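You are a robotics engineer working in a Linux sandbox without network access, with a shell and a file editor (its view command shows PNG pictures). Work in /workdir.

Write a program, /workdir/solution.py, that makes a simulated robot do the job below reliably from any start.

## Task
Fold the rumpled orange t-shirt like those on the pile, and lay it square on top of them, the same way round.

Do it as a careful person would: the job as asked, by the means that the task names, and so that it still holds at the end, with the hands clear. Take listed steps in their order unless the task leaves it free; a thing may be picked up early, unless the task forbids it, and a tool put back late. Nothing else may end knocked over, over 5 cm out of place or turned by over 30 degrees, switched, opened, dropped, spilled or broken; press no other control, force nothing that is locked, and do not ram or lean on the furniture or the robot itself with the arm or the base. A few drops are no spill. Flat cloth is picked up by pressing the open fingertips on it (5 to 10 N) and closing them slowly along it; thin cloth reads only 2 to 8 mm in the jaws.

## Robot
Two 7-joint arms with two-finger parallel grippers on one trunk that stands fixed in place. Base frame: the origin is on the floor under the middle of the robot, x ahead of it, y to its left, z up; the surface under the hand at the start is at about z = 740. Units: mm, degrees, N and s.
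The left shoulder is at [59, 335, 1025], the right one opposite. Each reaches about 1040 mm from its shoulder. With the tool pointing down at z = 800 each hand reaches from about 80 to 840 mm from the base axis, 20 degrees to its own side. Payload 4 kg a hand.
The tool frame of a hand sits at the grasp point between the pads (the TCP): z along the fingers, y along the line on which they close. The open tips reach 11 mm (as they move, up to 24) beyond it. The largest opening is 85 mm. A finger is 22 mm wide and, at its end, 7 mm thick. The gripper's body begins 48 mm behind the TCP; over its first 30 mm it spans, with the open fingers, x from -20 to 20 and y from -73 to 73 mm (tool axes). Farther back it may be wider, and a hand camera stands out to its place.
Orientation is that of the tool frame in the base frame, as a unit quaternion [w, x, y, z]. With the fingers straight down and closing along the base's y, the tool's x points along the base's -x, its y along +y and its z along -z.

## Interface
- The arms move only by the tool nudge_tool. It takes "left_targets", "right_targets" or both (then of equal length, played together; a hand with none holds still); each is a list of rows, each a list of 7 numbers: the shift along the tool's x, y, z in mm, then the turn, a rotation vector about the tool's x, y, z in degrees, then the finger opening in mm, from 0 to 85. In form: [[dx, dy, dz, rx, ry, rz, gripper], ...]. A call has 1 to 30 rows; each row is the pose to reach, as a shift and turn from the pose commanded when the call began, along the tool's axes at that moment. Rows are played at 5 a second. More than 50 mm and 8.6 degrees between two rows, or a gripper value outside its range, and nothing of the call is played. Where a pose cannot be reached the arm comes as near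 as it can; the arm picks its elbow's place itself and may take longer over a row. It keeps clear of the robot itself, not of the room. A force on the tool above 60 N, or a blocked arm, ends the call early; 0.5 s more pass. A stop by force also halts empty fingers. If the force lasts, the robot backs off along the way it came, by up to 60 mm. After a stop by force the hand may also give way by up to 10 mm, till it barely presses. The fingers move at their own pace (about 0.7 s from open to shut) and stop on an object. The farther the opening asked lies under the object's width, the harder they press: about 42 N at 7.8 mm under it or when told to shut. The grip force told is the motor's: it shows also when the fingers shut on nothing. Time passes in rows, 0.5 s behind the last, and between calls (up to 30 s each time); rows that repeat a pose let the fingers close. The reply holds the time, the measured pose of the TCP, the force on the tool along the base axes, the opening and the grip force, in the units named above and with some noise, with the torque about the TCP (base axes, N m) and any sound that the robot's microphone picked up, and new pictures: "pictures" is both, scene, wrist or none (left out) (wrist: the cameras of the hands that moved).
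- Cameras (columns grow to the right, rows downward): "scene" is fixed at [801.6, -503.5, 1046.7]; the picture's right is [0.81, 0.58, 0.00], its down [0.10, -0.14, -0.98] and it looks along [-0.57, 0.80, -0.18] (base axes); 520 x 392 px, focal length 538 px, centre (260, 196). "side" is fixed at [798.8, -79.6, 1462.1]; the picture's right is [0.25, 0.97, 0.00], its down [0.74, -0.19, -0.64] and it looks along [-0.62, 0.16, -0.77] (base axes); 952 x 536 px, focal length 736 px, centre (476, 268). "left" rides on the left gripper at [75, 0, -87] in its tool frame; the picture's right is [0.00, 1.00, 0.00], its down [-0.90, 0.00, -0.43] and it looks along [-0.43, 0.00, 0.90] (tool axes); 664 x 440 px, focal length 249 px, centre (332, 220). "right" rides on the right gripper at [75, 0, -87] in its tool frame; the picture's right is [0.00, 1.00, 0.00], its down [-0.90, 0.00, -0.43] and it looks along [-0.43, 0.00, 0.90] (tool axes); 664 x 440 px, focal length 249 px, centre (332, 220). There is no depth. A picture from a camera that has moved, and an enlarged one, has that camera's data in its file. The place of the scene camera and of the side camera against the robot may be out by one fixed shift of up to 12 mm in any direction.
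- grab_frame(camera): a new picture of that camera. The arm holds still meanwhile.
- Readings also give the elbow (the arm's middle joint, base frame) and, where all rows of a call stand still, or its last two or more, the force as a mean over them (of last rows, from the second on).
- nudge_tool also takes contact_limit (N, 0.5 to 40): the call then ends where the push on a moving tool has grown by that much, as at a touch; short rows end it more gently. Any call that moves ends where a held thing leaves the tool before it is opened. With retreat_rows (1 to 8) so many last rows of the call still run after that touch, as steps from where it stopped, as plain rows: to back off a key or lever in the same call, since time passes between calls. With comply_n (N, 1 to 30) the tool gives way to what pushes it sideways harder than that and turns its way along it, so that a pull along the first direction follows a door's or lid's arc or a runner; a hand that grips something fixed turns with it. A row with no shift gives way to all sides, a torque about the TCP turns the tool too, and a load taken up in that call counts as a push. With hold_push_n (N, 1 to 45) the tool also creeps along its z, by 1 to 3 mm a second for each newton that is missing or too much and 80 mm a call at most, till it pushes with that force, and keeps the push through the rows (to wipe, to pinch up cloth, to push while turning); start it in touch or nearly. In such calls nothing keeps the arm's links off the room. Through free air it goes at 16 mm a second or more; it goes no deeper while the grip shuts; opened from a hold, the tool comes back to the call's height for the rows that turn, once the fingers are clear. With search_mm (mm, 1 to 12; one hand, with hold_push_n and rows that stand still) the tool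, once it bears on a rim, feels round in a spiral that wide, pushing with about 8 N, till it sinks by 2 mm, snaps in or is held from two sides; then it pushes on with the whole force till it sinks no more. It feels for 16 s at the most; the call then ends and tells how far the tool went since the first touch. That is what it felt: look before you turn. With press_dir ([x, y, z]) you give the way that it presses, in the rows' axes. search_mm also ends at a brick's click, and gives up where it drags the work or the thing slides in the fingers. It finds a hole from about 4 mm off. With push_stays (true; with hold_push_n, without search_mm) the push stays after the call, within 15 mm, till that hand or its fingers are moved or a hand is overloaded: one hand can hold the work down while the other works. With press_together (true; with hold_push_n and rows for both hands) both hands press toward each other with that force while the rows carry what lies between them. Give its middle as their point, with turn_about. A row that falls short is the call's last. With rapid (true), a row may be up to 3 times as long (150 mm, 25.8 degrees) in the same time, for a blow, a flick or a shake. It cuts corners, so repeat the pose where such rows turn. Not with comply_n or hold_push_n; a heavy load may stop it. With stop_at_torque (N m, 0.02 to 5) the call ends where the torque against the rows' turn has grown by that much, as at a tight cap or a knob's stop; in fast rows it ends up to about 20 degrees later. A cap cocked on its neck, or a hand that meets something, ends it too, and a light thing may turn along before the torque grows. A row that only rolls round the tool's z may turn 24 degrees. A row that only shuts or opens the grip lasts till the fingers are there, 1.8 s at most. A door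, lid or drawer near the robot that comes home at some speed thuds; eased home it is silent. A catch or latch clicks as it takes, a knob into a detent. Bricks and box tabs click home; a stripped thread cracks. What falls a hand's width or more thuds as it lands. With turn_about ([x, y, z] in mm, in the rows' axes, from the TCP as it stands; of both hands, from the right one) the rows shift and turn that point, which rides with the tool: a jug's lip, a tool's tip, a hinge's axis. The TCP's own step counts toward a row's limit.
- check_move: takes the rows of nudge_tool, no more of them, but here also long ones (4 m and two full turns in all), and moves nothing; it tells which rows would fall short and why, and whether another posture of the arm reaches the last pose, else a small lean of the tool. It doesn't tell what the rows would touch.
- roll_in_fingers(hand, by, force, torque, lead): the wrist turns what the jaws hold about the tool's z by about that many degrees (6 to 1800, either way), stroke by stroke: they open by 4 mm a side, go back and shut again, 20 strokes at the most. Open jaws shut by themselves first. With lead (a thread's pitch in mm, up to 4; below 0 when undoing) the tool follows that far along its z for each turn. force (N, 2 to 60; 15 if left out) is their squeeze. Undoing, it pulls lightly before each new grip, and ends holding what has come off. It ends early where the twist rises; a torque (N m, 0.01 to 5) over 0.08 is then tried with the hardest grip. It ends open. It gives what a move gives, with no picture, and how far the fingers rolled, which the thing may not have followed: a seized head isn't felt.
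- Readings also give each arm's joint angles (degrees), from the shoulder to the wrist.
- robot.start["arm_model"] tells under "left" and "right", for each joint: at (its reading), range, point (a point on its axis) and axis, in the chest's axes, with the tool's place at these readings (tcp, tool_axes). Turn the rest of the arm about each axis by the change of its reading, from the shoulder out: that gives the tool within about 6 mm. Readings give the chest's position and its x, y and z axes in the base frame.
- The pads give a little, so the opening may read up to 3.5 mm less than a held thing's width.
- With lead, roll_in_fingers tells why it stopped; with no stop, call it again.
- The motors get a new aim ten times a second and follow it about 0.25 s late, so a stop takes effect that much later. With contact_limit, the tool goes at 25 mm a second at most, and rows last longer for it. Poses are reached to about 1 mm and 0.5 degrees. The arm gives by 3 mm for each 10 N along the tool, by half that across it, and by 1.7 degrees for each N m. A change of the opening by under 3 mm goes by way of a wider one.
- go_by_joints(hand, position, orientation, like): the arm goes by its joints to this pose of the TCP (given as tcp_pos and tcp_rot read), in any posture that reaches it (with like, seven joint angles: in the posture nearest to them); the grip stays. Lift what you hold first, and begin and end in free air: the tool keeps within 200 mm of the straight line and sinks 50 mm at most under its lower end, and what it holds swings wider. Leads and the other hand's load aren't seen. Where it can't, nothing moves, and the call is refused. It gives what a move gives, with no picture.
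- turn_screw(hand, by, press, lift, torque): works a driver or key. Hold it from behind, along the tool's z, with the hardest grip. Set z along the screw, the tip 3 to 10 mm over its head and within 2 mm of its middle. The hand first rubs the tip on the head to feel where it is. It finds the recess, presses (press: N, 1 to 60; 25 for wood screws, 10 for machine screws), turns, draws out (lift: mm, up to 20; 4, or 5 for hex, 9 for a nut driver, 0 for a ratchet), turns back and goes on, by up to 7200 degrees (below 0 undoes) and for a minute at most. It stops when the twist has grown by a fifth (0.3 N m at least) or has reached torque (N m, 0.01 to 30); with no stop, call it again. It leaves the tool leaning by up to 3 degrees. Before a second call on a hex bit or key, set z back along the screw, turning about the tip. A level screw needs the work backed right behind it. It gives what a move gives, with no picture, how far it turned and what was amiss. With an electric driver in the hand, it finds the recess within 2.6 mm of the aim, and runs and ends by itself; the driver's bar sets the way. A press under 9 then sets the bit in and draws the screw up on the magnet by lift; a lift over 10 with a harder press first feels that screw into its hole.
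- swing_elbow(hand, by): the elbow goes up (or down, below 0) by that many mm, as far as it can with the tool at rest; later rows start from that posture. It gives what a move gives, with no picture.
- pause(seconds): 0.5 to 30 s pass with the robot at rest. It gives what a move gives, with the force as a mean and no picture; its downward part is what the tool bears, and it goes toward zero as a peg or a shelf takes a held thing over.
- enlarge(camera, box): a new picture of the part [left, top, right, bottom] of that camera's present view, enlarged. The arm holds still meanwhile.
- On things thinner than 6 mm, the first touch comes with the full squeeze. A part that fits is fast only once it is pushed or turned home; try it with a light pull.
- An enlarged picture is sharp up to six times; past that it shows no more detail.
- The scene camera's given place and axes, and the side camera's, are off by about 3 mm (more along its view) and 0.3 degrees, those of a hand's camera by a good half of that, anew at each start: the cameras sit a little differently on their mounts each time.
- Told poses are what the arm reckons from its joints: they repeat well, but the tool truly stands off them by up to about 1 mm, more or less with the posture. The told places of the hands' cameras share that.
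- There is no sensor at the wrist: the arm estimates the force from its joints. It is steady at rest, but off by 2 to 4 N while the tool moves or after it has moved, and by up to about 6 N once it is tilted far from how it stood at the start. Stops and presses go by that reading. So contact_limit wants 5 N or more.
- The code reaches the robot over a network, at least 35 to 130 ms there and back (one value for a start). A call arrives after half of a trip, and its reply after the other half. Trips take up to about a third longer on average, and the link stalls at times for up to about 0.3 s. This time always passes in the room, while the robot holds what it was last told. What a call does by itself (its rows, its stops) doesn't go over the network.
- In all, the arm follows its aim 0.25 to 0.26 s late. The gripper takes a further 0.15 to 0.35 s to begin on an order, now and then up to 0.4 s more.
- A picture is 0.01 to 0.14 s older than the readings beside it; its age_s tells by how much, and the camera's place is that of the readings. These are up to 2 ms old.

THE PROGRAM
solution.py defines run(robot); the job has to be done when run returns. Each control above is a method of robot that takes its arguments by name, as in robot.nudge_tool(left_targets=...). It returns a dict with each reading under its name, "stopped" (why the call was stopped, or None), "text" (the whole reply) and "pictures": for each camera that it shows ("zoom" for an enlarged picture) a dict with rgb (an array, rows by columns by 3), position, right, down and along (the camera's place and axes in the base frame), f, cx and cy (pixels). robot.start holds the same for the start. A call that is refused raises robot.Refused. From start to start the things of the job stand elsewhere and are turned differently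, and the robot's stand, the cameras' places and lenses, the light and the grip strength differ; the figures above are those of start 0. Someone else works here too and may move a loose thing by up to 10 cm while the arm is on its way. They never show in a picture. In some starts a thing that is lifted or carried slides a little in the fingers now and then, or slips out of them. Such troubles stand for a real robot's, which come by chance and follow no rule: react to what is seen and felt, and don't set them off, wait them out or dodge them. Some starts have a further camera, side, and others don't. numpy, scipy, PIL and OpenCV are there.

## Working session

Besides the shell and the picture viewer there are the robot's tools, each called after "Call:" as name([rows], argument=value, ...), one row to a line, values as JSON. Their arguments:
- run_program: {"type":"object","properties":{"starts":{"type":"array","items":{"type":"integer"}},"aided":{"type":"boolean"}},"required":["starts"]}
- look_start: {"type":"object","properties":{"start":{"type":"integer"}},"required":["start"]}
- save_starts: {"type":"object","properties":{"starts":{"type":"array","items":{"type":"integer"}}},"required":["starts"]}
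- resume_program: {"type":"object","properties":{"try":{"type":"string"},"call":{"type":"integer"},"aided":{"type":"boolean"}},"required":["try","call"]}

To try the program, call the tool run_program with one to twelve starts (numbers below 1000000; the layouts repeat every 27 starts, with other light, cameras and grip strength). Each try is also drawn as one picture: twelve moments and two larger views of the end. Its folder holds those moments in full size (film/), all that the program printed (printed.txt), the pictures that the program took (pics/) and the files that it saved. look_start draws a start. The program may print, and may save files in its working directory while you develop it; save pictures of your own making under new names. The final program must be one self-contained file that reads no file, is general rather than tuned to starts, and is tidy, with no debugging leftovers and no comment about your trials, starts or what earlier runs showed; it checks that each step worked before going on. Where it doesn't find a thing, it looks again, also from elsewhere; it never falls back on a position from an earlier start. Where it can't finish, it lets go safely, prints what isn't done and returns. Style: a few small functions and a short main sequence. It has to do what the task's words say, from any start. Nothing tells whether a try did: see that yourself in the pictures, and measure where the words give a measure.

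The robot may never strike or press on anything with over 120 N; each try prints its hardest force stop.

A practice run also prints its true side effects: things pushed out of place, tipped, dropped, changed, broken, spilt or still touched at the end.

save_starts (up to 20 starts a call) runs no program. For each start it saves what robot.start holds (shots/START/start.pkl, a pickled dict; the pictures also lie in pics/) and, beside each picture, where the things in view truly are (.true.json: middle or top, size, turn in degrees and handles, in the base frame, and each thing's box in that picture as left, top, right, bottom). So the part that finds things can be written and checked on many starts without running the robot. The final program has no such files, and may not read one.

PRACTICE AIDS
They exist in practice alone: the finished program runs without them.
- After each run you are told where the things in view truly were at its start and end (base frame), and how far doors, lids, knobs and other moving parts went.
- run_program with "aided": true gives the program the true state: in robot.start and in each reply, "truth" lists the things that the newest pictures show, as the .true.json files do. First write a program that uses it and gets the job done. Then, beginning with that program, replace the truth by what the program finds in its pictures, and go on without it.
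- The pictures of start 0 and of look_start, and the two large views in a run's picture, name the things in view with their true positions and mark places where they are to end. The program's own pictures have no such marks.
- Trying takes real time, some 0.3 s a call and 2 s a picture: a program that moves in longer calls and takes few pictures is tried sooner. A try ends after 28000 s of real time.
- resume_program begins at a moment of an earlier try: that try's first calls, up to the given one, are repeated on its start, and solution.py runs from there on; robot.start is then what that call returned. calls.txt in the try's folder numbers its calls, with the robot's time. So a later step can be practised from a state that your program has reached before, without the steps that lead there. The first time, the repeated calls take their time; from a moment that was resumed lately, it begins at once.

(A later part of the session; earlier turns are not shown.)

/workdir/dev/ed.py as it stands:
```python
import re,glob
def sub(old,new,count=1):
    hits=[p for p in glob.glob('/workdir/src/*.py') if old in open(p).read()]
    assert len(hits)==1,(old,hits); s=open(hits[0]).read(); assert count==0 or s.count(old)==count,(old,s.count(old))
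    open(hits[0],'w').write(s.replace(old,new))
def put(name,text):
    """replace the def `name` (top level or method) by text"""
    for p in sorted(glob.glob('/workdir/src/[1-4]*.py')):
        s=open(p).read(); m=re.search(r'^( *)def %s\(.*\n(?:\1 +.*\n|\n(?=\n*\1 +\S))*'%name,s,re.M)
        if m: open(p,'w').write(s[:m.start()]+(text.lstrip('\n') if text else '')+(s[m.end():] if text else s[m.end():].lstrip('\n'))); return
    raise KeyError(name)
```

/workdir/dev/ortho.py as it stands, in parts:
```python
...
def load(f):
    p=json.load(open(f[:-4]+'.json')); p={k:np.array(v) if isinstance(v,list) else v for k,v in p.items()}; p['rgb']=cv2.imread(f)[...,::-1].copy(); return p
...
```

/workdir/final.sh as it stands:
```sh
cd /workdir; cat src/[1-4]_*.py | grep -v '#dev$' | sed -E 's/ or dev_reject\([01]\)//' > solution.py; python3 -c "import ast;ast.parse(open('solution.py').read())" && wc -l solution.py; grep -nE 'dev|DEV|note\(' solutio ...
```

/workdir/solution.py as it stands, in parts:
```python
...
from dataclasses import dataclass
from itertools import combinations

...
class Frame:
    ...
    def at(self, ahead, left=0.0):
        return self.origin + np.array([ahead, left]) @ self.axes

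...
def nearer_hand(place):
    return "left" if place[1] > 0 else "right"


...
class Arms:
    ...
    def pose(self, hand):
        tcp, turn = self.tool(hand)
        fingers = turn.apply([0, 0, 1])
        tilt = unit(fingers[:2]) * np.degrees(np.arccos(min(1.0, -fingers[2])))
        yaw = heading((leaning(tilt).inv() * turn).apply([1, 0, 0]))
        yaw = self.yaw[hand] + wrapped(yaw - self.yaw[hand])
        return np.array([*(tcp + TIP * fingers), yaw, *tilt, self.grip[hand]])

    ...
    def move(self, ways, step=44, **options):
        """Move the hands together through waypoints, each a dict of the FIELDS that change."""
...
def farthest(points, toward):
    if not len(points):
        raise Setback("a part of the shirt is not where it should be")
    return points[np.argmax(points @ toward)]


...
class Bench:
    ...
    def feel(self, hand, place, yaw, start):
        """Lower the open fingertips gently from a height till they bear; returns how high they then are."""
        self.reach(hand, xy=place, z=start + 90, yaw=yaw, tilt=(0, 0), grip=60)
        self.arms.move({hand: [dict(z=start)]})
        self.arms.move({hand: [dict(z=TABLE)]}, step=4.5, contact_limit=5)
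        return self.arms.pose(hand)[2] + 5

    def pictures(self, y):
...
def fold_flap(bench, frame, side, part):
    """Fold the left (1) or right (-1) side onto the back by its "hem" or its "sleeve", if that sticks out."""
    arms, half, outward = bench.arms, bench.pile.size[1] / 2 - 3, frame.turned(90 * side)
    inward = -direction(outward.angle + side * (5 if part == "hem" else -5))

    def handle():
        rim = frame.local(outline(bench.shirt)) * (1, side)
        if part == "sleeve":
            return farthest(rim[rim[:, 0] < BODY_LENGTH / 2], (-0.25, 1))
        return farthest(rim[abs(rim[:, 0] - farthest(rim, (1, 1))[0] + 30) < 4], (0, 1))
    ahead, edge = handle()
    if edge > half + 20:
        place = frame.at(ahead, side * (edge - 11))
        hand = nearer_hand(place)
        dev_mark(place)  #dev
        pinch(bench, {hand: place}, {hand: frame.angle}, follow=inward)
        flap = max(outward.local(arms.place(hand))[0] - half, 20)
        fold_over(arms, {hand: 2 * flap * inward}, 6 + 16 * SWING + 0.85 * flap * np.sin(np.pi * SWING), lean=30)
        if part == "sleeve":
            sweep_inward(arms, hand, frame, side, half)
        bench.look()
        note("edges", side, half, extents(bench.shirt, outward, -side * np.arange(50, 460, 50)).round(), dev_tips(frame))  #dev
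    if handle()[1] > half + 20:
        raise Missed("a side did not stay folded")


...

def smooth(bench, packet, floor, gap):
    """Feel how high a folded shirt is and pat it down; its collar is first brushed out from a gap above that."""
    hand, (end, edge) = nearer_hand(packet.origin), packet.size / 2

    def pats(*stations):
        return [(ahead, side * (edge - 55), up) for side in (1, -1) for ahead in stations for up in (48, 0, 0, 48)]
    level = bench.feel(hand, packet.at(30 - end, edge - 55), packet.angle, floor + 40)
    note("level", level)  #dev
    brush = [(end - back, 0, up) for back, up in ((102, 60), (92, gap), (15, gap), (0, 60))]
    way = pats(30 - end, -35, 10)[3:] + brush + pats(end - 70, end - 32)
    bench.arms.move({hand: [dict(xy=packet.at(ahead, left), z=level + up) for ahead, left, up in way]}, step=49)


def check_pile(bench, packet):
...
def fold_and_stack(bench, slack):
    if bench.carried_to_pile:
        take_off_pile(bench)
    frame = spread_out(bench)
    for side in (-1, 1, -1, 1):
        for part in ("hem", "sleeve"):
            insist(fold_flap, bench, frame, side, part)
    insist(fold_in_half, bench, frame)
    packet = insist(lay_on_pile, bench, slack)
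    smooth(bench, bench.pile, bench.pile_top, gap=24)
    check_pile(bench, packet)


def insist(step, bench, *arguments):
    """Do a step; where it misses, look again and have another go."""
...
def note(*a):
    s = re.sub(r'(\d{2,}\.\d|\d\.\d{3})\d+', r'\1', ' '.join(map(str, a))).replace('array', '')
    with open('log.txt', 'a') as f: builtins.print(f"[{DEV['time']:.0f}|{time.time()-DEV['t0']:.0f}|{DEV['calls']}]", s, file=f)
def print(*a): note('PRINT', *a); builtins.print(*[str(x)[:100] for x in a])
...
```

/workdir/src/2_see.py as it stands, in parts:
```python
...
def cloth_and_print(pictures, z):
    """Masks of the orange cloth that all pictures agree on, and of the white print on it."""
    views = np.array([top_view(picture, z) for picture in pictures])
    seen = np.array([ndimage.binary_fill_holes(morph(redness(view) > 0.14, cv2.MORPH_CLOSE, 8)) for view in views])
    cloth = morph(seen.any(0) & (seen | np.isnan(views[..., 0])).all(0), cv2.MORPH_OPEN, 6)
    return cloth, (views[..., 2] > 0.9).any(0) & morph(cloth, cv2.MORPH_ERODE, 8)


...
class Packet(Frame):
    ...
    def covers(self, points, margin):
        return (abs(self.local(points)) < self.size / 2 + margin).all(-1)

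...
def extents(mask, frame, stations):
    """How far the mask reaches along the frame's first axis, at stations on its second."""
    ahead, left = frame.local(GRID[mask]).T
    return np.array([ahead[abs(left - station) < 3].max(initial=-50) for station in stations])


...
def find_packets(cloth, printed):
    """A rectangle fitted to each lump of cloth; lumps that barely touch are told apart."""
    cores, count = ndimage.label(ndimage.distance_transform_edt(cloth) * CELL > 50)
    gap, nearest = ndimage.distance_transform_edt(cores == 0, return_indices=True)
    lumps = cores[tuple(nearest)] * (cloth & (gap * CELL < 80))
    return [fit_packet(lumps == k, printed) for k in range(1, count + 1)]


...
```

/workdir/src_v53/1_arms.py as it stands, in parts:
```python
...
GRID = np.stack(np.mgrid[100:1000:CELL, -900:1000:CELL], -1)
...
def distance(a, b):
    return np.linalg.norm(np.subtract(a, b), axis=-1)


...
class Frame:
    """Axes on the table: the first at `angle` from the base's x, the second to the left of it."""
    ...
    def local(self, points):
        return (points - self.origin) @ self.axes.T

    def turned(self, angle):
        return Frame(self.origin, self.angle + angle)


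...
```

```bash
cd /workdir && python3 - <<'E'
import sys; sys.path.insert(0,'dev')
from ed import *
put('smooth','''
def smooth(bench, packet, floor, gap):
    """Feel how high a folded shirt is and pat it down; its collar is first brushed out from a gap above that."""
    hand, (end, edge) = nearer_hand(packet.origin), packet.size / 2

    def pats(*stations):
        return [[(ahead, side * (edge - 55), up) for up in (55, 0, 0, 55)] for side in (1, -1) for ahead in stations]
    level = bench.feel(hand, packet.at(30 - end, edge - 55), packet.angle, floor + 40)
    note("level", level)  #dev
    brush = [(end - back, 0, up) for back, up in ((102, 55), (92, gap), (15, gap), (0, 55))]
    for stroke in pats(30 - end, -35, 10)[1:] + [brush] + pats(end - 70, end - 32):
        bench.arms.move({hand: [dict(xy=packet.at(ahead, left), z=level + up) for ahead, left, up in stroke]})
''')
sub('''        return self.arms.pose(hand)[2] + 5
''','''        level = self.arms.pose(hand)[2] + 5
        self.arms.move({hand: [dict(z=level + 40)]}, contact_limit=30)
        return level
''')
sub('''Lower the open fingertips gently from a height till they bear; returns how high they then are.''','''Lower the open fingertips gently till they bear, and ease them off again; returns the height felt.''')
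sub('gap=14','gap=15')
sub('''        return farthest(rim[abs(rim[:, 0] - farthest(rim, (1, 1))[0] + 30) < 4], (0, 1))
''','''        above_hem = farthest(rim, (1, 1))[0] - rim[:, 0]
        return farthest(rim[(above_hem > 26) & (above_hem < (34 if part == "hem" else 200))], (0, 1))
''')
sub('side * (5 if part == "hem" else -5)','side * (-5 if part == "sleeve" else 5)')
sub('by its "hem" or its "sleeve", if','by its "hem", "flank" or "sleeve", if')
sub('''    for side in (-1, 1, -1, 1):
        for part in ("hem", "sleeve"):
            insist(fold_flap, bench, frame, side, part)
''','''    for lower_part, side in product(("hem", "flank"), (-1, 1)):     # the second round tucks in what sprang back
        insist(fold_flap, bench, frame, side, lower_part)
        insist(fold_flap, bench, frame, side, "sleeve")
''')
sub('from itertools import combinations','from itertools import product')
E
grep -n combinations src/*.py; sh final.sh; python3 - <<'E'
import ast,re
s=open('/workdir/solution.py').read(); t=ast.parse(s)
names=[n.name for n in ast.walk(t) if isinstance(n,(ast.FunctionDef,ast.ClassDef))]+[x.id for n in t.body if isinstance(n,ast.Assign) for x in ast.walk(n.targets[0]) if isinstance(x,ast.Name)]
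print('unused:',[n for n in names if len(re.findall(r'\b'+n+r'\b',s))<2], len(names))
print(sorted(((n.end_lineno-n.lineno+1,n.name) for n in ast.walk(t) if isinstance(n,ast.FunctionDef)),reverse=True)[:8])
E
python3 dev/mock.py 057_start129 | tail -3
```

```text
858 solution.py
unused: ['run'] 110
[(27, 'spread_out'), (27, 'lay_on_pile'), (23, 'fold_flap'), (22, 'survey'), (22, 'put_down'), (22, 'move'), (19, 'pinch'), (19, 'lift_and_lay')]
Setback: the folded shirt is not like those on the pile
057_start129 out of pictures
```

```bash
cd /workdir && cp solution.py solution_v58.py && cp -r src src_v58
```

```text
(no output)
```

Call:
run_program(starts=[207,208,209,210,211,212,213,214,215,216,217,218])

```text
start 207: the program ran to its end; ended at 341 s after 149 calls; force stops 0; side effects: none; picture: runs/058_start207/film.png
truly, at the start (base frame, mm): orange t-shirt middle [431.0, 76.0, 764.0], its own corners (two of the hem, then the upper outer ends) [[361.0, 73.0, 741.0], [387.0, 73.0, 742.0], [458.0, 27.0, 741.0], [369.0, 193.0, 741.0]], the middle of its top edge [482.0, 120.0, 742.0], 21% lying open; folded orange t-shirt middle [442.0, 501.0, 771.0], turned -92.0 degrees; folded orange t-shirt middle [451.0, 503.0, 750.0], turned -94.0 degrees
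truly, at the end (base frame, mm): orange t-shirt middle [428.0, 502.0, 792.0], its own corners (two of the hem, then the upper outer ends) [[562.0, 541.0, 793.0], [557.0, 450.0, 795.0], [402.0, 502.0, 786.0], [381.0, 535.0, 792.0]], the middle of its top edge [531.0, 504.0, 787.0], 30% lying open; folded orange t-shirt middle [442.0, 501.0, 771.0], turned -92.0 degrees; folded orange t-shirt middle [451.0, 503.0, 750.0], turned -94.0 degrees
truly, parts that move: brown mailer right inner wall turns from 90 (shut) to 0 (open) degrees: 0 at the start, 0 to 0 on the way, 0 at the end; brown mailer right wall top turns from 90 (shut) to 0 (open) degrees: 0 at the start, 0 to 0 on the way, 0 at the end; brown mailer right outer wall turns from 90 (shut) to 0 (open) degrees: -0 at the start, -0 to -0 on the way, -0 at the end; brown mailer right back ear turns from 90 (shut) to 0 (open) degrees: 0 at the start, 0 to 0 on the way, 0 at the end; brown mailer right front ear turns from 90 (shut) to 0 (open) degrees: -0 at the start, -0 to -0 on the way, -0 at the end; brown mailer right lid wing turns from 90 (shut) to 0 (open) degrees: 0 at the start, 0 to 0 on the way, 0 at the end; brown mailer front wall turns from 90 (shut) to 0 (open) degrees: 0 at the start, 0 to 0 on the way, 0 at the end; brown mailer back wall turns from 90 (shut) to 0 (open) degrees: -0 at the start, -0 to -0 on the way, -0 at the end

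start 208: the program ran to its end; ended at 663 s after 293 calls; force stops 0; side effects: none; picture: runs/058_start208/film.png
truly, at the start (base frame, mm): orange t-shirt middle [594.0, -81.0, 764.0], its own corners (two of the hem, then the upper outer ends) [[526.0, -68.0, 741.0], [551.0, -74.0, 742.0], [609.0, -136.0, 741.0], [561.0, 47.0, 741.0]], the middle of its top edge [654.0, -51.0, 742.0], 21% lying open; folded orange t-shirt middle [531.0, 227.0, 771.0], turned -79.0 degrees; folded orange t-shirt middle [542.0, 239.0, 750.0], turned -82.0 degrees
truly, at the end (base frame, mm): orange t-shirt middle [510.0, 232.0, 793.0], its own corners (two of the hem, then the upper outer ends) [[633.0, 284.0, 790.0], [641.0, 206.0, 792.0], [494.0, 263.0, 798.0], [468.0, 241.0, 787.0]], the middle of its top edge [607.0, 254.0, 801.0], 27% lying open; folded orange t-shirt middle [531.0, 227.0, 771.0], turned -79.0 degrees; folded orange t-shirt middle [542.0, 239.0, 750.0], turned -82.0 degrees
truly, parts that move: brown mailer right inner wall turns from 90 (shut) to 0 (open) degrees: 0 at the start, 0 to 0 on the way, 0 at the end; brown mailer right wall top turns from 90 (shut) to 0 (open) degrees: 0 at the start, 0 to 0 on the way, 0 at the end; brown mailer right outer wall turns from 90 (shut) to 0 (open) degrees: -0 at the start, -0 to -0 on the way, -0 at the end; brown mailer right back ear turns from 90 (shut) to 0 (open) degrees: 0 at the start, 0 to 0 on the way, 0 at the end; brown mailer right front ear turns from 90 (shut) to 0 (open) degrees: -0 at the start, -0 to -0 on the way, -0 at the end; brown mailer right lid wing turns from 90 (shut) to 0 (open) degrees: 0 at the start, 0 to 0 on the way, 0 at the end; brown mailer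 back wall turns from 90 (shut) to 0 (open) degrees: -0 at the start, -0 to -0 on the way, -0 at the end; brown mailer front wall turns from 90 (shut) to 0 (open) degrees: 0 at the start, 0 to 0 on the way, 0 at the end
Setback: the folded shirt is not like those on the pile

start 209: the program ran to its end; ended at 358 s after 158 calls; force stops 0; side effects: none; picture: runs/058_start209/film.png
truly, at the start (base frame, mm): orange t-shirt middle [492.0, -78.0, 764.0], its own corners (two of the hem, then the upper outer ends) [[426.0, -96.0, 741.0], [451.0, -90.0, 742.0], [530.0, -120.0, 741.0], [407.0, 23.0, 741.0]], the middle of its top edge [533.0, -24.0, 742.0], 21% lying open; folded orange t-shirt middle [488.0, 352.0, 771.0], turned -83.0 degrees; folded orange t-shirt middle [500.0, 362.0, 750.0], turned -85.0 degrees; green plug middle [471.0, -491.0, 746.0], turned -90.0 degrees
truly, at the end (base frame, mm): orange t-shirt middle [479.0, 355.0, 793.0], its own corners (two of the hem, then the upper outer ends) [[586.0, 425.0, 794.0], [586.0, 317.0, 789.0], [475.0, 402.0, 794.0], [437.0, 384.0, 786.0]], the middle of its top edge [593.0, 382.0, 789.0], 27% lying open; folded orange t-shirt middle [488.0, 352.0, 771.0], turned -83.0 degrees; folded orange t-shirt middle [500.0, 362.0, 750.0], turned -85.0 degrees
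truly, parts that move: brown mailer right inner wall turns from 90 (shut) to 0 (open) degrees: 0 at the start, 0 to 0 on the way, 0 at the end; brown mailer right wall top turns from 90 (shut) to 0 (open) degrees: 0 at the start, 0 to 0 on the way, 0 at the end; brown mailer right back ear turns from 90 (shut) to 0 (open) degrees: 0 at the start, 0 to 0 on the way, 0 at the end; brown mailer right lid wing turns from 90 (shut) to 0 (open) degrees: 0 at the start, 0 to 0 on the way, 0 at the end; brown mailer right outer wall turns from 90 (shut) to 0 (open) degrees: -0 at the start, -0 to -0 on the way, -0 at the end; brown mailer right front ear turns from 90 (shut) to 0 (open) degrees: -0 at the start, -0 to -0 on the way, -0 at the end; brown mailer lid turns from 90 (shut) to 0 (open) degrees: -0 at the start, -0 to -0 on the way, -0 at the end; brown mailer tuck flap turns from 90 (shut) to 0 (open) degrees: -0 at the start, -0 to -0 on the way, -0 at the end

start 210: the program ran to its end; ended at 347 s after 149 calls; force stops 0; side effects: none; picture: runs/058_start210/film.png
truly, at the start (base frame, mm): orange t-shirt middle [514.0, 12.0, 764.0], its own corners (two of the hem, then the upper outer ends) [[446.0, 0.0, 741.0], [472.0, 3.0, 742.0], [548.0, -34.0, 741.0], [437.0, 120.0, 741.0]], the middle of its top edge [560.0, 62.0, 742.0], 21% lying open; folded orange t-shirt middle [537.0, 391.0, 771.0], turned -104.0 degrees; green plug middle [521.0, -391.0, 746.0], turned -90.0 degrees; folded orange t-shirt middle [546.0, 389.0, 750.0], turned -107.0 degrees
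truly, at the end (base frame, mm): orange t-shirt middle [523.0, 403.0, 793.0], its own corners (two of the hem, then the upper outer ends) [[658.0, 400.0, 789.0], [637.0, 327.0, 801.0], [486.0, 418.0, 789.0], [496.0, 444.0, 786.0]], the middle of its top edge [626.0, 388.0, 788.0], 28% lying open; folded orange t-shirt middle [537.0, 391.0, 771.0], turned -104.0 degrees; folded orange t-shirt middle [546.0, 389.0, 750.0], turned -107.0 degrees
truly, parts that move: brown mailer right inner wall turns from 90 (shut) to 0 (open) degrees: 0 at the start, 0 to 0 on the way, 0 at the end; brown mailer right wall top turns from 90 (shut) to 0 (open) degrees: 0 at the start, 0 to 0 on the way, 0 at the end; brown mailer right back ear turns from 90 (shut) to 0 (open) degrees: 0 at the start, 0 to 0 on the way, 0 at the end; brown mailer right lid wing turns from 90 (shut) to 0 (open) degrees: 0 at the start, 0 to 0 on the way, 0 at the end; brown mailer right outer wall turns from 90 (shut) to 0 (open) degrees: -0 at the start, -0 to -0 on the way, -0 at the end; brown mailer right front ear turns from 90 (shut) to 0 (open) degrees: -0 at the start, -0 to -0 on the way, -0 at the end; brown mailer lid turns from 90 (shut) to 0 (open) degrees: -0 at the start, -0 to -0 on the way, -0 at the end; brown mailer tuck flap turns from 90 (shut) to 0 (open) degrees: -0 at the start, -0 to -0 on the way, -0 at the end

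start 211: the program ran to its end; ended at 319 s after 138 calls; force stops 0; side effects: none; picture: runs/058_start211/film.png
truly, at the start (base frame, mm): orange t-shirt middle [454.0, -1.0, 764.0], its own corners (two of the hem, then the upper outer ends) [[388.0, -21.0, 741.0], [413.0, -14.0, 742.0], [493.0, -42.0, 741.0], [365.0, 97.0, 741.0]], the middle of its top edge [494.0, 54.0, 742.0], 21% lying open; folded orange t-shirt middle [440.0, 384.0, 771.0], turned -102.0 degrees; folded orange t-shirt middle [450.0, 381.0, 750.0], turned -105.0 degrees; green plug middle [471.0, -391.0, 746.0], turned -90.0 degrees
truly, at the end (base frame, mm): orange t-shirt middle [418.0, 384.0, 793.0], its own corners (two of the hem, then the upper outer ends) [[555.0, 390.0, 799.0], [532.0, 321.0, 794.0], [378.0, 387.0, 787.0], [401.0, 416.0, 793.0]], the middle of its top edge [512.0, 375.0, 790.0], 29% lying open; folded orange t-shirt middle [440.0, 384.0, 771.0], turned -102.0 degrees; folded orange t-shirt middle [450.0, 381.0, 750.0], turned -105.0 degrees
truly, parts that move: brown mailer right inner wall turns from 90 (shut) to 0 (open) degrees: 0 at the start, 0 to 0 on the way, 0 at the end; brown mailer right wall top turns from 90 (shut) to 0 (open) degrees: 0 at the start, 0 to 0 on the way, 0 at the end; brown mailer right back ear turns from 90 (shut) to 0 (open) degrees: 0 at the start, 0 to 0 on the way, 0 at the end; brown mailer right outer wall turns from 90 (shut) to 0 (open) degrees: -0 at the start, -0 to -0 on the way, -0 at the end; brown mailer right lid wing turns from 90 (shut) to 0 (open) degrees: 0 at the start, 0 to 0 on the way, 0 at the end; brown mailer right front ear turns from 90 (shut) to 0 (open) degrees: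 -0 at the start, -0 to -0 on the way, -0 at the end; brown mailer lid turns from 90 (shut) to 0 (open) degrees: -0 at the start, -0 to -0 on the way, -0 at the end; brown mailer back wall turns from 90 (shut) to 0 (open) degrees: -0 at the start, -0 to -0 on the way, -0 at the end

start 212: the program ran to its end; ended at 323 s after 138 calls; force stops 0; side effects: none; picture: runs/058_start212/film.png
truly, at the start (base frame, mm): orange t-shirt middle [568.0, 95.0, 764.0], its own corners (two of the hem, then the upper outer ends) [[503.0, 70.0, 741.0], [527.0, 78.0, 742.0], [609.0, 57.0, 741.0], [472.0, 186.0, 741.0]], the middle of its top edge [603.0, 152.0, 742.0], 21% lying open; folded orange t-shirt middle [582.0, 455.0, 771.0], turned -74.0 degrees; folded orange t-shirt middle [592.0, 468.0, 750.0], turned -77.0 degrees; green plug middle [571.0, -391.0, 746.0], turned -90.0 degrees
truly, at the end (base frame, mm): orange t-shirt middle [573.0, 454.0, 793.0], its own corners (two of the hem, then the upper outer ends) [[695.0, 531.0, 788.0], [718.0, 421.0, 799.0], [535.0, 466.0, 795.0], [552.0, 422.0, 786.0]], the middle of its top edge [669.0, 484.0, 791.0], 28% lying open; folded orange t-shirt middle [582.0, 455.0, 771.0], turned -74.0 degrees; folded orange t-shirt middle [592.0, 468.0, 750.0], turned -77.0 degrees
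truly, parts that move: brown mailer right inner wall turns from 90 (shut) to 0 (open) degrees: 0 at the start, 0 to 0 on the way, 0 at the end; brown mailer right wall top turns from 90 (shut) to 0 (open) degrees: 0 at the start, 0 to 0 on the way, 0 at the end; brown mailer right back ear turns from 90 (shut) to 0 (open) degrees: 0 at the start, 0 to 0 on the way, 0 at the end; brown mailer right lid wing turns from 90 (shut) to 0 (open) degrees: 0 at the start, 0 to 0 on the way, 0 at the end; brown mailer right outer wall turns from 90 (shut) to 0 (open) degrees: -0 at the start, -0 to -0 on the way, -0 at the end; brown mailer right front ear turns from 90 (shut) to 0 (open) degrees: -0 at the start, -0 to -0 on the way, -0 at the end; brown mailer lid turns from 90 (shut) to 0 (open) degrees: -0 at the start, -0 to -0 on the way, -0 at the end; brown mailer tuck flap turns from 90 (shut) to 0 (open) degrees: -0 at the start, -0 to -0 on the way, -0 at the end

start 213: the program ran to its end; ended at 347 s after 149 calls; force stops 0; side effects: none; picture: runs/058_start213/film.png
truly, at the start (base frame, mm): orange t-shirt middle [537.0, 183.0, 764.0], its own corners (two of the hem, then the upper outer ends) [[468.0, 192.0, 741.0], [494.0, 188.0, 742.0], [555.0, 129.0, 741.0], [496.0, 309.0, 741.0]], the middle of its top edge [595.0, 217.0, 742.0], 21% lying open; folded orange t-shirt middle [572.0, 443.0, 771.0], turned -75.0 degrees; folded orange t-shirt middle [582.0, 456.0, 750.0], turned -77.0 degrees; green plug middle [571.0, -291.0, 746.0], turned -90.0 degrees
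truly, at the end (base frame, mm): orange t-shirt middle [565.0, 445.0, 793.0], its own corners (two of the hem, then the upper outer ends) [[679.0, 502.0, 791.0], [685.0, 424.0, 799.0], [570.0, 499.0, 796.0], [558.0, 428.0, 786.0]], the middle of its top edge [665.0, 465.0, 788.0], 28% lying open; folded orange t-shirt middle [572.0, 443.0, 771.0], turned -75.0 degrees; folded orange t-shirt middle [582.0, 456.0, 750.0], turned -77.0 degrees
truly, parts that move: brown mailer right inner wall turns from 90 (shut) to 0 (open) degrees: 0 at the start, 0 to 0 on the way, 0 at the end; brown mailer right wall top turns from 90 (shut) to 0 (open) degrees: 0 at the start, 0 to 0 on the way, 0 at the end; brown mailer right back ear turns from 90 (shut) to 0 (open) degrees: 0 at the start, 0 to 0 on the way, 0 at the end; brown mailer right outer wall turns from 90 (shut) to 0 (open) degrees: -0 at the start, -0 to -0 on the way, -0 at the end; brown mailer right lid wing turns from 90 (shut) to 0 (open) degrees: 0 at the start, 0 to 0 on the way, 0 at the end; brown mailer right front ear turns from 90 (shut) to 0 (open) degrees: -0 at the start, -0 to -0 on the way, -0 at the end; brown mailer back wall turns from 90 (shut) to 0 (open) degrees: -0 at the start, -0 to -0 on the way, -0 at the end; brown mailer lid turns from 90 (shut) to 0 (open) degrees: -0 at the start, -0 to -0 on the way, -0 at the end

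start 214: the program ran to its end; ended at 320 s after 138 calls; force stops 0; side effects: none; picture: runs/058_start214/film.png
truly, at the start (base frame, mm): orange t-shirt middle [611.0, -21.0, 764.0], its own corners (two of the hem, then the upper outer ends) [[542.0, -20.0, 741.0], [568.0, -21.0, 742.0], [636.0, -72.0, 741.0], [556.0, 99.0, 741.0]], the middle of its top edge [665.0, 20.0, 742.0], 21% lying open; folded orange t-shirt middle [570.0, 443.0, 771.0], turned -90.0 degrees; folded orange t-shirt middle [579.0, 447.0, 750.0], turned -92.0 degrees
truly, at the end (base frame, mm): orange t-shirt middle [555.0, 445.0, 794.0], its own corners (two of the hem, then the upper outer ends) [[685.0, 472.0, 785.0], [679.0, 392.0, 802.0], [519.0, 438.0, 796.0], [551.0, 437.0, 787.0]], the middle of its top edge [658.0, 446.0, 797.0], 27% lying open; folded orange t-shirt middle [570.0, 443.0, 771.0], turned -90.0 degrees; folded orange t-shirt middle [579.0, 447.0, 750.0], turned -92.0 degrees
truly, parts that move: brown mailer right inner wall turns from 90 (shut) to 0 (open) degrees: 0 at the start, 0 to 0 on the way, 0 at the end; brown mailer right wall top turns from 90 (shut) to 0 (open) degrees: 0 at the start, 0 to 0 on the way, 0 at the end; brown mailer right outer wall turns from 90 (shut) to 0 (open) degrees: -0 at the start, -0 to -0 on the way, -0 at the end; brown mailer right back ear turns from 90 (shut) to 0 (open) degrees: 0 at the start, 0 to 0 on the way, 0 at the end; brown mailer right lid wing turns from 90 (shut) to 0 (open) degrees: 0 at the start, 0 to 0 on the way, 0 at the end; brown mailer right front ear turns from 90 (shut) to 0 (open) degrees: -0 at the start, -0 to -0 on the way, -0 at the end; brown mailer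 back wall turns from 90 (shut) to 0 (open) degrees: -0 at the start, -0 to -0 on the way, -0 at the end; brown mailer lid turns from 90 (shut) to 0 (open) degrees: -0 at the start, -0 to -0 on the way, -0 at the end

start 215: the program ran to its end; ended at 361 s after 158 calls; force stops 0; side effects: none; picture: runs/058_start215/film.png
truly, at the start (base frame, mm): orange t-shirt middle [567.0, 103.0, 764.0], its own corners (two of the hem, then the upper outer ends) [[498.0, 95.0, 741.0], [524.0, 97.0, 742.0], [598.0, 55.0, 741.0], [497.0, 215.0, 741.0]], the middle of its top edge [615.0, 150.0, 742.0], 21% lying open; folded orange t-shirt middle [597.0, 487.0, 771.0], turned -82.0 degrees; folded orange t-shirt middle [608.0, 499.0, 750.0], turned -84.0 degrees; green plug middle [571.0, -291.0, 746.0], turned -90.0 degrees
truly, at the end (base frame, mm): orange t-shirt middle [580.0, 485.0, 794.0], its own corners (two of the hem, then the upper outer ends) [[702.0, 521.0, 791.0], [692.0, 408.0, 798.0], [539.0, 486.0, 786.0], [541.0, 518.0, 798.0]], the middle of its top edge [680.0, 501.0, 789.0], 27% lying open; folded orange t-shirt middle [597.0, 487.0, 771.0], turned -82.0 degrees; folded orange t-shirt middle [608.0, 499.0, 750.0], turned -84.0 degrees
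truly, parts that move: brown mailer right inner wall turns from 90 (shut) to 0 (open) degrees: 0 at the start, 0 to 0 on the way, 0 at the end; brown mailer right wall top turns from 90 (shut) to 0 (open) degrees: 0 at the start, 0 to 0 on the way, 0 at the end; brown mailer right back ear turns from 90 (shut) to 0 (open) degrees: 0 at the start, 0 to 0 on the way, 0 at the end; brown mailer right lid wing turns from 90 (shut) to 0 (open) degrees: 0 at the start, 0 to 0 on the way, 0 at the end; brown mailer right outer wall turns from 90 (shut) to 0 (open) degrees: -0 at the start, -0 to -0 on the way, -0 at the end; brown mailer right front ear turns from 90 (shut) to 0 (open) degrees: -0 at the start, -0 to -0 on the way, -0 at the end; brown mailer lid turns from 90 (shut) to 0 (open) degrees: -0 at the start, -0 to -0 on the way, -0 at the end; brown mailer back wall turns from 90 (shut) to 0 (open) degrees: -0 at the start, -0 to -0 on the way, -0 at the end

start 216: the program ran to its end; ended at 312 s after 138 calls; force stops 0; side effects: none; picture: runs/058_start216/film.png
truly, at the start (base frame, mm): orange t-shirt middle [485.0, -40.0, 764.0], its own corners (two of the hem, then the upper outer ends) [[416.0, -38.0, 741.0], [442.0, -39.0, 742.0], [509.0, -91.0, 741.0], [432.0, 81.0, 741.0]], the middle of its top edge [540.0, 0.0, 742.0], 21% lying open; folded orange t-shirt middle [468.0, 375.0, 771.0], turned -104.0 degrees; folded orange t-shirt middle [478.0, 373.0, 750.0], turned -106.0 degrees; green plug middle [521.0, -441.0, 746.0], turned -90.0 degrees
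truly, at the end (base frame, mm): orange t-shirt middle [452.0, 390.0, 793.0], its own corners (two of the hem, then the upper outer ends) [[588.0, 374.0, 799.0], [569.0, 305.0, 796.0], [411.0, 374.0, 787.0], [428.0, 445.0, 790.0]], the middle of its top edge [551.0, 373.0, 796.0], 29% lying open; folded orange t-shirt middle [468.0, 375.0, 771.0], turned -104.0 degrees; folded orange t-shirt middle [478.0, 373.0, 750.0], turned -106.0 degrees
truly, parts that move: brown mailer right inner wall turns from 90 (shut) to 0 (open) degrees: 0 at the start, 0 to 0 on the way, 0 at the end; brown mailer right wall top turns from 90 (shut) to 0 (open) degrees: 0 at the start, 0 to 0 on the way, 0 at the end; brown mailer right outer wall turns from 90 (shut) to 0 (open) degrees: -0 at the start, -0 to -0 on the way, -0 at the end; brown mailer right back ear turns from 90 (shut) to 0 (open) degrees: 0 at the start, 0 to 0 on the way, 0 at the end; brown mailer right lid wing turns from 90 (shut) to 0 (open) degrees: 0 at the start, 0 to 0 on the way, 0 at the end; brown mailer right front ear turns from 90 (shut) to 0 (open) degrees: -0 at the start, -0 to -0 on the way, -0 at the end; brown mailer front wall turns from 90 (shut) to 0 (open) degrees: 0 at the start, 0 to 0 on the way, 0 at the end; brown mailer lid turns from 90 (shut) to 0 (open) degrees: -0 at the start, -0 to -0 on the way, -0 at the end

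start 217: the program ran to its end; ended at 311 s after 138 calls; force stops 0; side effects: none; picture: runs/058_start217/film.png
truly, at the start (base frame, mm): orange t-shirt middle [441.0, 24.0, 764.0], its own corners (two of the hem, then the upper outer ends) [[372.0, 33.0, 741.0], [398.0, 28.0, 742.0], [460.0, -30.0, 741.0], [400.0, 150.0, 741.0]], the middle of its top edge [499.0, 58.0, 742.0], 21% lying open; folded orange t-shirt middle [424.0, 302.0, 771.0], turned -105.0 degrees; folded orange t-shirt middle [434.0, 301.0, 750.0], turned -108.0 degrees; green plug middle [471.0, -441.0, 746.0], turned -90.0 degrees
truly, at the end (base frame, mm): orange t-shirt middle [413.0, 299.0, 793.0], its own corners (two of the hem, then the upper outer ends) [[528.0, 295.0, 789.0], [518.0, 217.0, 798.0], [392.0, 302.0, 787.0], [398.0, 336.0, 791.0]], the middle of its top edge [512.0, 275.0, 794.0], 28% lying open; folded orange t-shirt middle [424.0, 302.0, 771.0], turned -105.0 degrees; folded orange t-shirt middle [434.0, 301.0, 750.0], turned -108.0 degrees
truly, parts that move: brown mailer right inner wall turns from 90 (shut) to 0 (open) degrees: 0 at the start, 0 to 0 on the way, 0 at the end; brown mailer right wall top turns from 90 (shut) to 0 (open) degrees: 0 at the start, 0 to 0 on the way, 0 at the end; brown mailer right outer wall turns from 90 (shut) to 0 (open) degrees: -0 at the start, -0 to -0 on the way, -0 at the end; brown mailer right back ear turns from 90 (shut) to 0 (open) degrees: 0 at the start, 0 to 0 on the way, 0 at the end; brown mailer right front ear turns from 90 (shut) to 0 (open) degrees: -0 at the start, -0 to -0 on the way, -0 at the end; brown mailer right lid wing turns from 90 (shut) to 0 (open) degrees: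 0 at the start, 0 to 0 on the way, 0 at the end

start 218: the program ran to its end; ended at 342 s after 149 calls; force stops 0; side effects: none; picture: runs/058_start218/film.png
truly, at the start (base frame, mm): orange t-shirt middle [551.0, 86.0, 764.0], its own corners (two of the hem, then the upper outer ends) [[487.0, 58.0, 741.0], [511.0, 68.0, 742.0], [594.0, 49.0, 741.0], [451.0, 173.0, 741.0]], the middle of its top edge [583.0, 145.0, 742.0], 21% lying open; folded orange t-shirt middle [504.0, 452.0, 771.0], turned -112.0 degrees; folded orange t-shirt middle [514.0, 455.0, 750.0], turned -114.0 degrees; green plug middle [571.0, -341.0, 746.0], turned -90.0 degrees
truly, at the end (base frame, mm): orange t-shirt middle [496.0, 460.0, 794.0], its own corners (two of the hem, then the upper outer ends) [[610.0, 441.0, 795.0], [582.0, 370.0, 789.0], [479.0, 471.0, 795.0], [487.0, 476.0, 793.0]], the middle of its top edge [595.0, 409.0, 785.0], 27% lying open; folded orange t-shirt middle [504.0, 452.0, 771.0], turned -112.0 degrees
truly, parts that move: brown mailer right inner wall turns from 90 (shut) to 0 (open) degrees: 0 at the start, 0 to 0 on the way, 0 at the end; brown mailer right wall top turns from 90 (shut) to 0 (open) degrees: 0 at the start, 0 to 0 on the way, 0 at the end; brown mailer right outer wall turns from 90 (shut) to 0 (open) degrees: -0 at the start, -0 to -0 on the way, -0 at the end; brown mailer right back ear turns from 90 (shut) to 0 (open) degrees: 0 at the start, 0 to 0 on the way, 0 at the end; brown mailer right front ear turns from 90 (shut) to 0 (open) degrees: -0 at the start, -0 to -0 on the way, -0 at the end; brown mailer right lid wing turns from 90 (shut) to 0 (open) degrees: 0 at the start, 0 to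 0 on the way, 0 at the end
```

```bash
cd /workdir; python3 dev/judge.py 058
```

```text
207 packet [240. 214.] pile [228. 202.] overhang [8. 5.] turn 1.1 full 0.94 jut 1 shift [ 2. -5.] 
208 packet [232. 204.] pile [227. 203.] overhang [ 8. 11.] turn -2.1 full 0.92 jut 3 shift [-1.  6.] Setback: the folded shirt is not like those on the pile
209 packet [228. 215.] pile [229. 205.] overhang [3. 9.] turn -0.5 full 0.89 jut 7 shift [-6. -6.] 
210 packet [241. 209.] pile [229. 204.] overhang [6. 7.] turn 0.8 full 0.90 jut 3 shift [-2.  7.] 
211 packet [245. 210.] pile [228. 204.] overhang [12.  5.] turn 2.5 full 0.93 jut 1 shift [-4. -1.] 
212 packet [242. 220.] pile [231. 207.] overhang [10.  4.] turn 0.4 full 0.91 jut 8 shift [7. 6.] 
213 packet [239. 207.] pile [230. 205.] overhang [9. 7.] turn 0.7 full 0.94 jut 4 shift [8. 1.] 
214 packet [241. 216.] pile [229. 204.] overhang [7. 8.] turn -1.6 full 0.88 jut 8 shift [-2.  2.] 
215 packet [235. 202.] pile [228. 204.] overhang [4. 1.] turn -0.1 full 0.90 jut 5 shift [ 3. -2.] 
216 packet [240. 214.] pile [229. 204.] overhang [ 8. 13.] turn 0.6 full 0.91 jut 5 shift [-1.  9.] 
217 packet [240. 218.] pile [230. 205.] overhang [2. 9.] turn 2.4 full 0.91 jut 4 shift [ 0. -5.] 
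218 packet [228. 215.] pile [228. 203.] overhang [4. 6.] turn -0.4 full 0.89 jut 5 shift [-2. -4.] 
```

View /workdir/v/a.png

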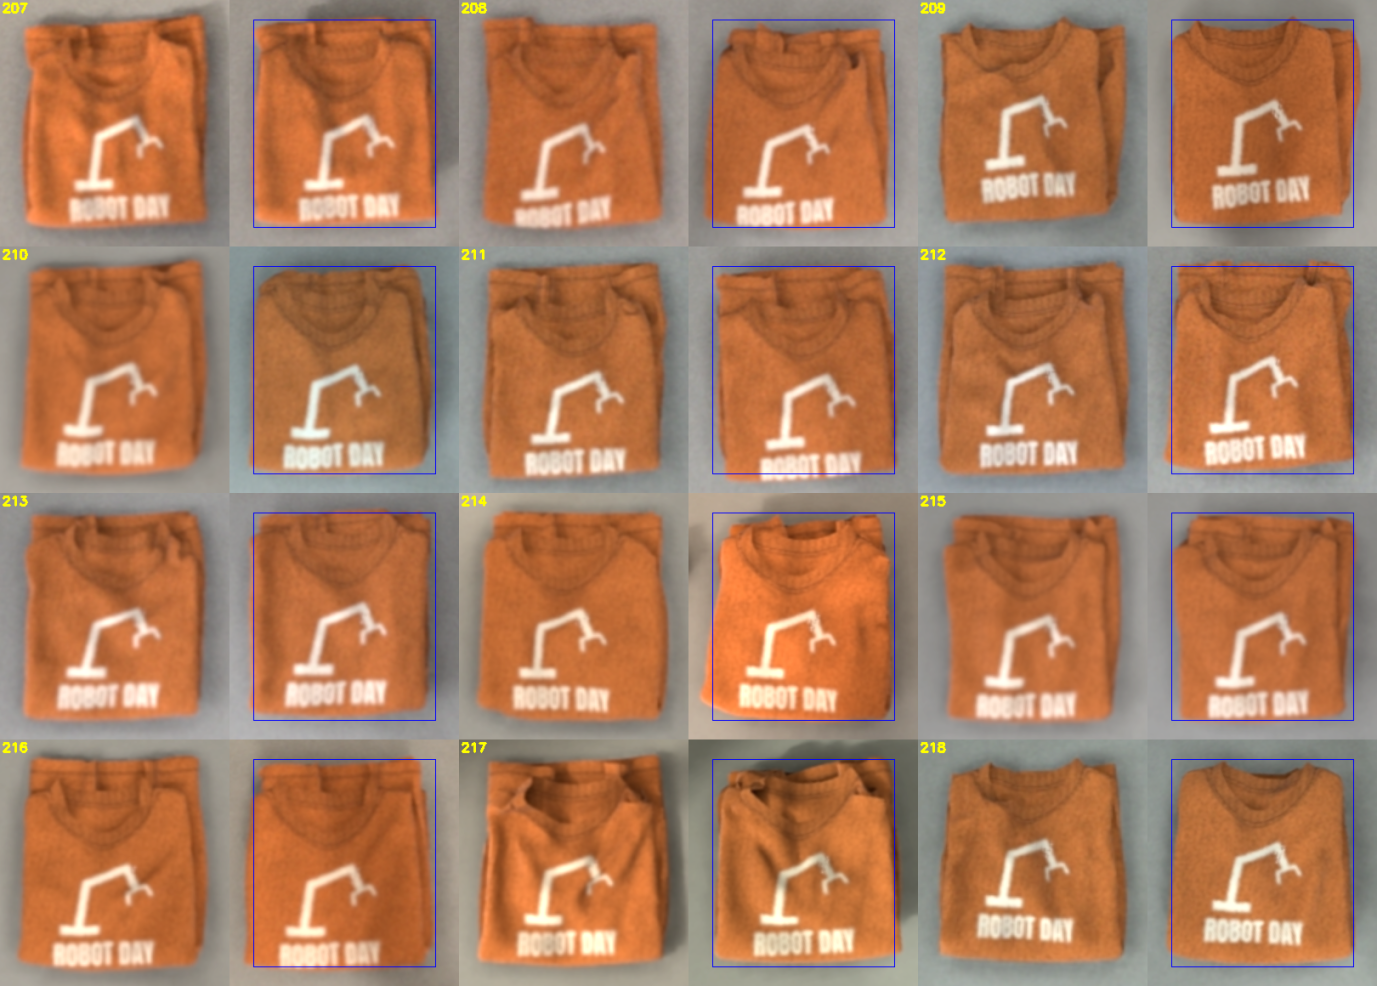

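```bash
cd /workdir && cat > dev/bias.py <<'E'
import sys,glob,re,pickle; sys.path.insert(0,'dev')
from ortho import load
exec(open('solution_v58.py').read())
np.set_printoptions(precision=0,suppress=True,linewidth=200)
E=[];N=[]
for R in sorted(sum([glob.glob(f'runs/{p}_*') for p in sys.argv[1].split(',')],[])):
    L=open(R+'/log.txt').read()
    if 'halved' not in L: continue
    m=re.findall(r'flat\?.*Frame\(origin=\(\[(.*?)\]\), angle=([-\d.]+)',L)[-1]; fr=Frame(np.array(m[0].split(','),float),float(m[1]))
    k=int(re.findall(r'LOOK (\d+)',L[:L.rfind('edges')])[-1]); d=pickle.load(open(f'{R}/o{k:02d}.pkl','rb')); M=np.unpackbits(d['shirt'])[:GRID[...,0].size].reshape(GRID.shape[:2])>0
    E.append([extents(M,fr.turned(90*s),-s*np.arange(50,460,50)) for s in (1,-1)]); N.append(fr.local(np.array(d['truth']['neck'][:2])))
E=np.array(E); print(len(E),'left ',E[:,0].mean(0),E[:,0].std(0)); print('   right',E[:,1].mean(0),E[:,1].std(0)); print('neck',np.mean(N,0),np.std(N,0))
A=[];S=[]
for R in sorted(sum([glob.glob(f'runs/{p}_*') for p in sys.argv[2].split(',')],[])):
  if 'Not done' in open(R+'/printed.txt').read(): continue
  pics=[load(f) for f in [f for f in sorted(glob.glob(R+'/pics/*.png')) if 'left' in f or 'right' in f][-3:]]
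  pile,pk=[min(find_packets(*cloth_and_print([p],z)),key=lambda q:distance(q.origin,p['position'][:2])) for p,z in zip(pics,(775,752))]
  f=lambda p:p.local(p.emblem)-(p.size[0]/2,0); A.append(f(pk)-f(pile)); print(R.split('start')[1],A[-1],end=' ')
  M=cloth_and_print([pics[1]],752)[0]&pk.covers(GRID,30); S.append([extents(M,pk.turned(90*s),-s*np.arange(-90,91,30)) for s in (1,-1)]+[extents(M,pk,np.arange(-90,91,30)*.8),extents(M,pk.turned(180),-np.arange(-90,91,30)*.8)])
print('\n',np.mean(A,0),np.std(A,0)); print(np.median(S,0))
E
python3 dev/bias.py 049,050,053,057 053,054,057,058
```

```text
47 left  [92. 94. 94. 93. 93. 93. 95. 97. 99.] [6. 6. 5. 4. 6. 7. 6. 5. 5.]
   right [ 92.  96.  98.  99. 101. 100.  99.  98.  95.] [7. 7. 7. 6. 6. 6. 7. 7. 6.]
neck [20.  1.] [4. 5.]
75 [-5. -3.] 76 [-29.  -9.] 77 [-13.   6.] 78 [-19.  13.] 79 [-17.  -3.] 80 [-22.   2.] 81 [-15.   5.] 82 [-16.  -7.] 83 [-3.  4.] 84 [-10.   5.] 85 [-22.  -3.] 96 [ 4. -4.] 114 [-13.   2.] 115 [-33.  -2.] 116 [-19.   4.] 117 [-18.   1.] 118 [-2. -2.] 119 [-24.   8.] 120 [-23.  -1.] 121 [-3.  1.] 122 [-14.   1.] 123 [-18.   5.] 124 [-17.   1.] 125 [-20.   6.] 129 [-10.   5.] 130 [-21.  -2.] 132 [-17.   7.] 133 [0. 8.] 138 [-15.   2.] 149 [-31.   4.] 150 [-11.  11.] 207 [-19.  -4.] 208 [-23.  12.] 209 [12. 10.] 210 [-20.   2.] 211 [-31.  -8.] 212 [-18.   2.] 213 [-18.  -1.] 214 [-18.  11.] 215 [-23.   3.] 216 [-27.   3.] 217 [-18.   8.] 218 [5. 9.] 
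 [-16.   3.] [10.  5.]
[[107. 107. 107. 105. 103. 103. 100.]
 [104. 106. 107. 106. 104. 102. 102.]
 [120. 120. 119. 118. 118. 118. 118.]
 [116. 117. 118. 118. 118. 116. 116.]]
```

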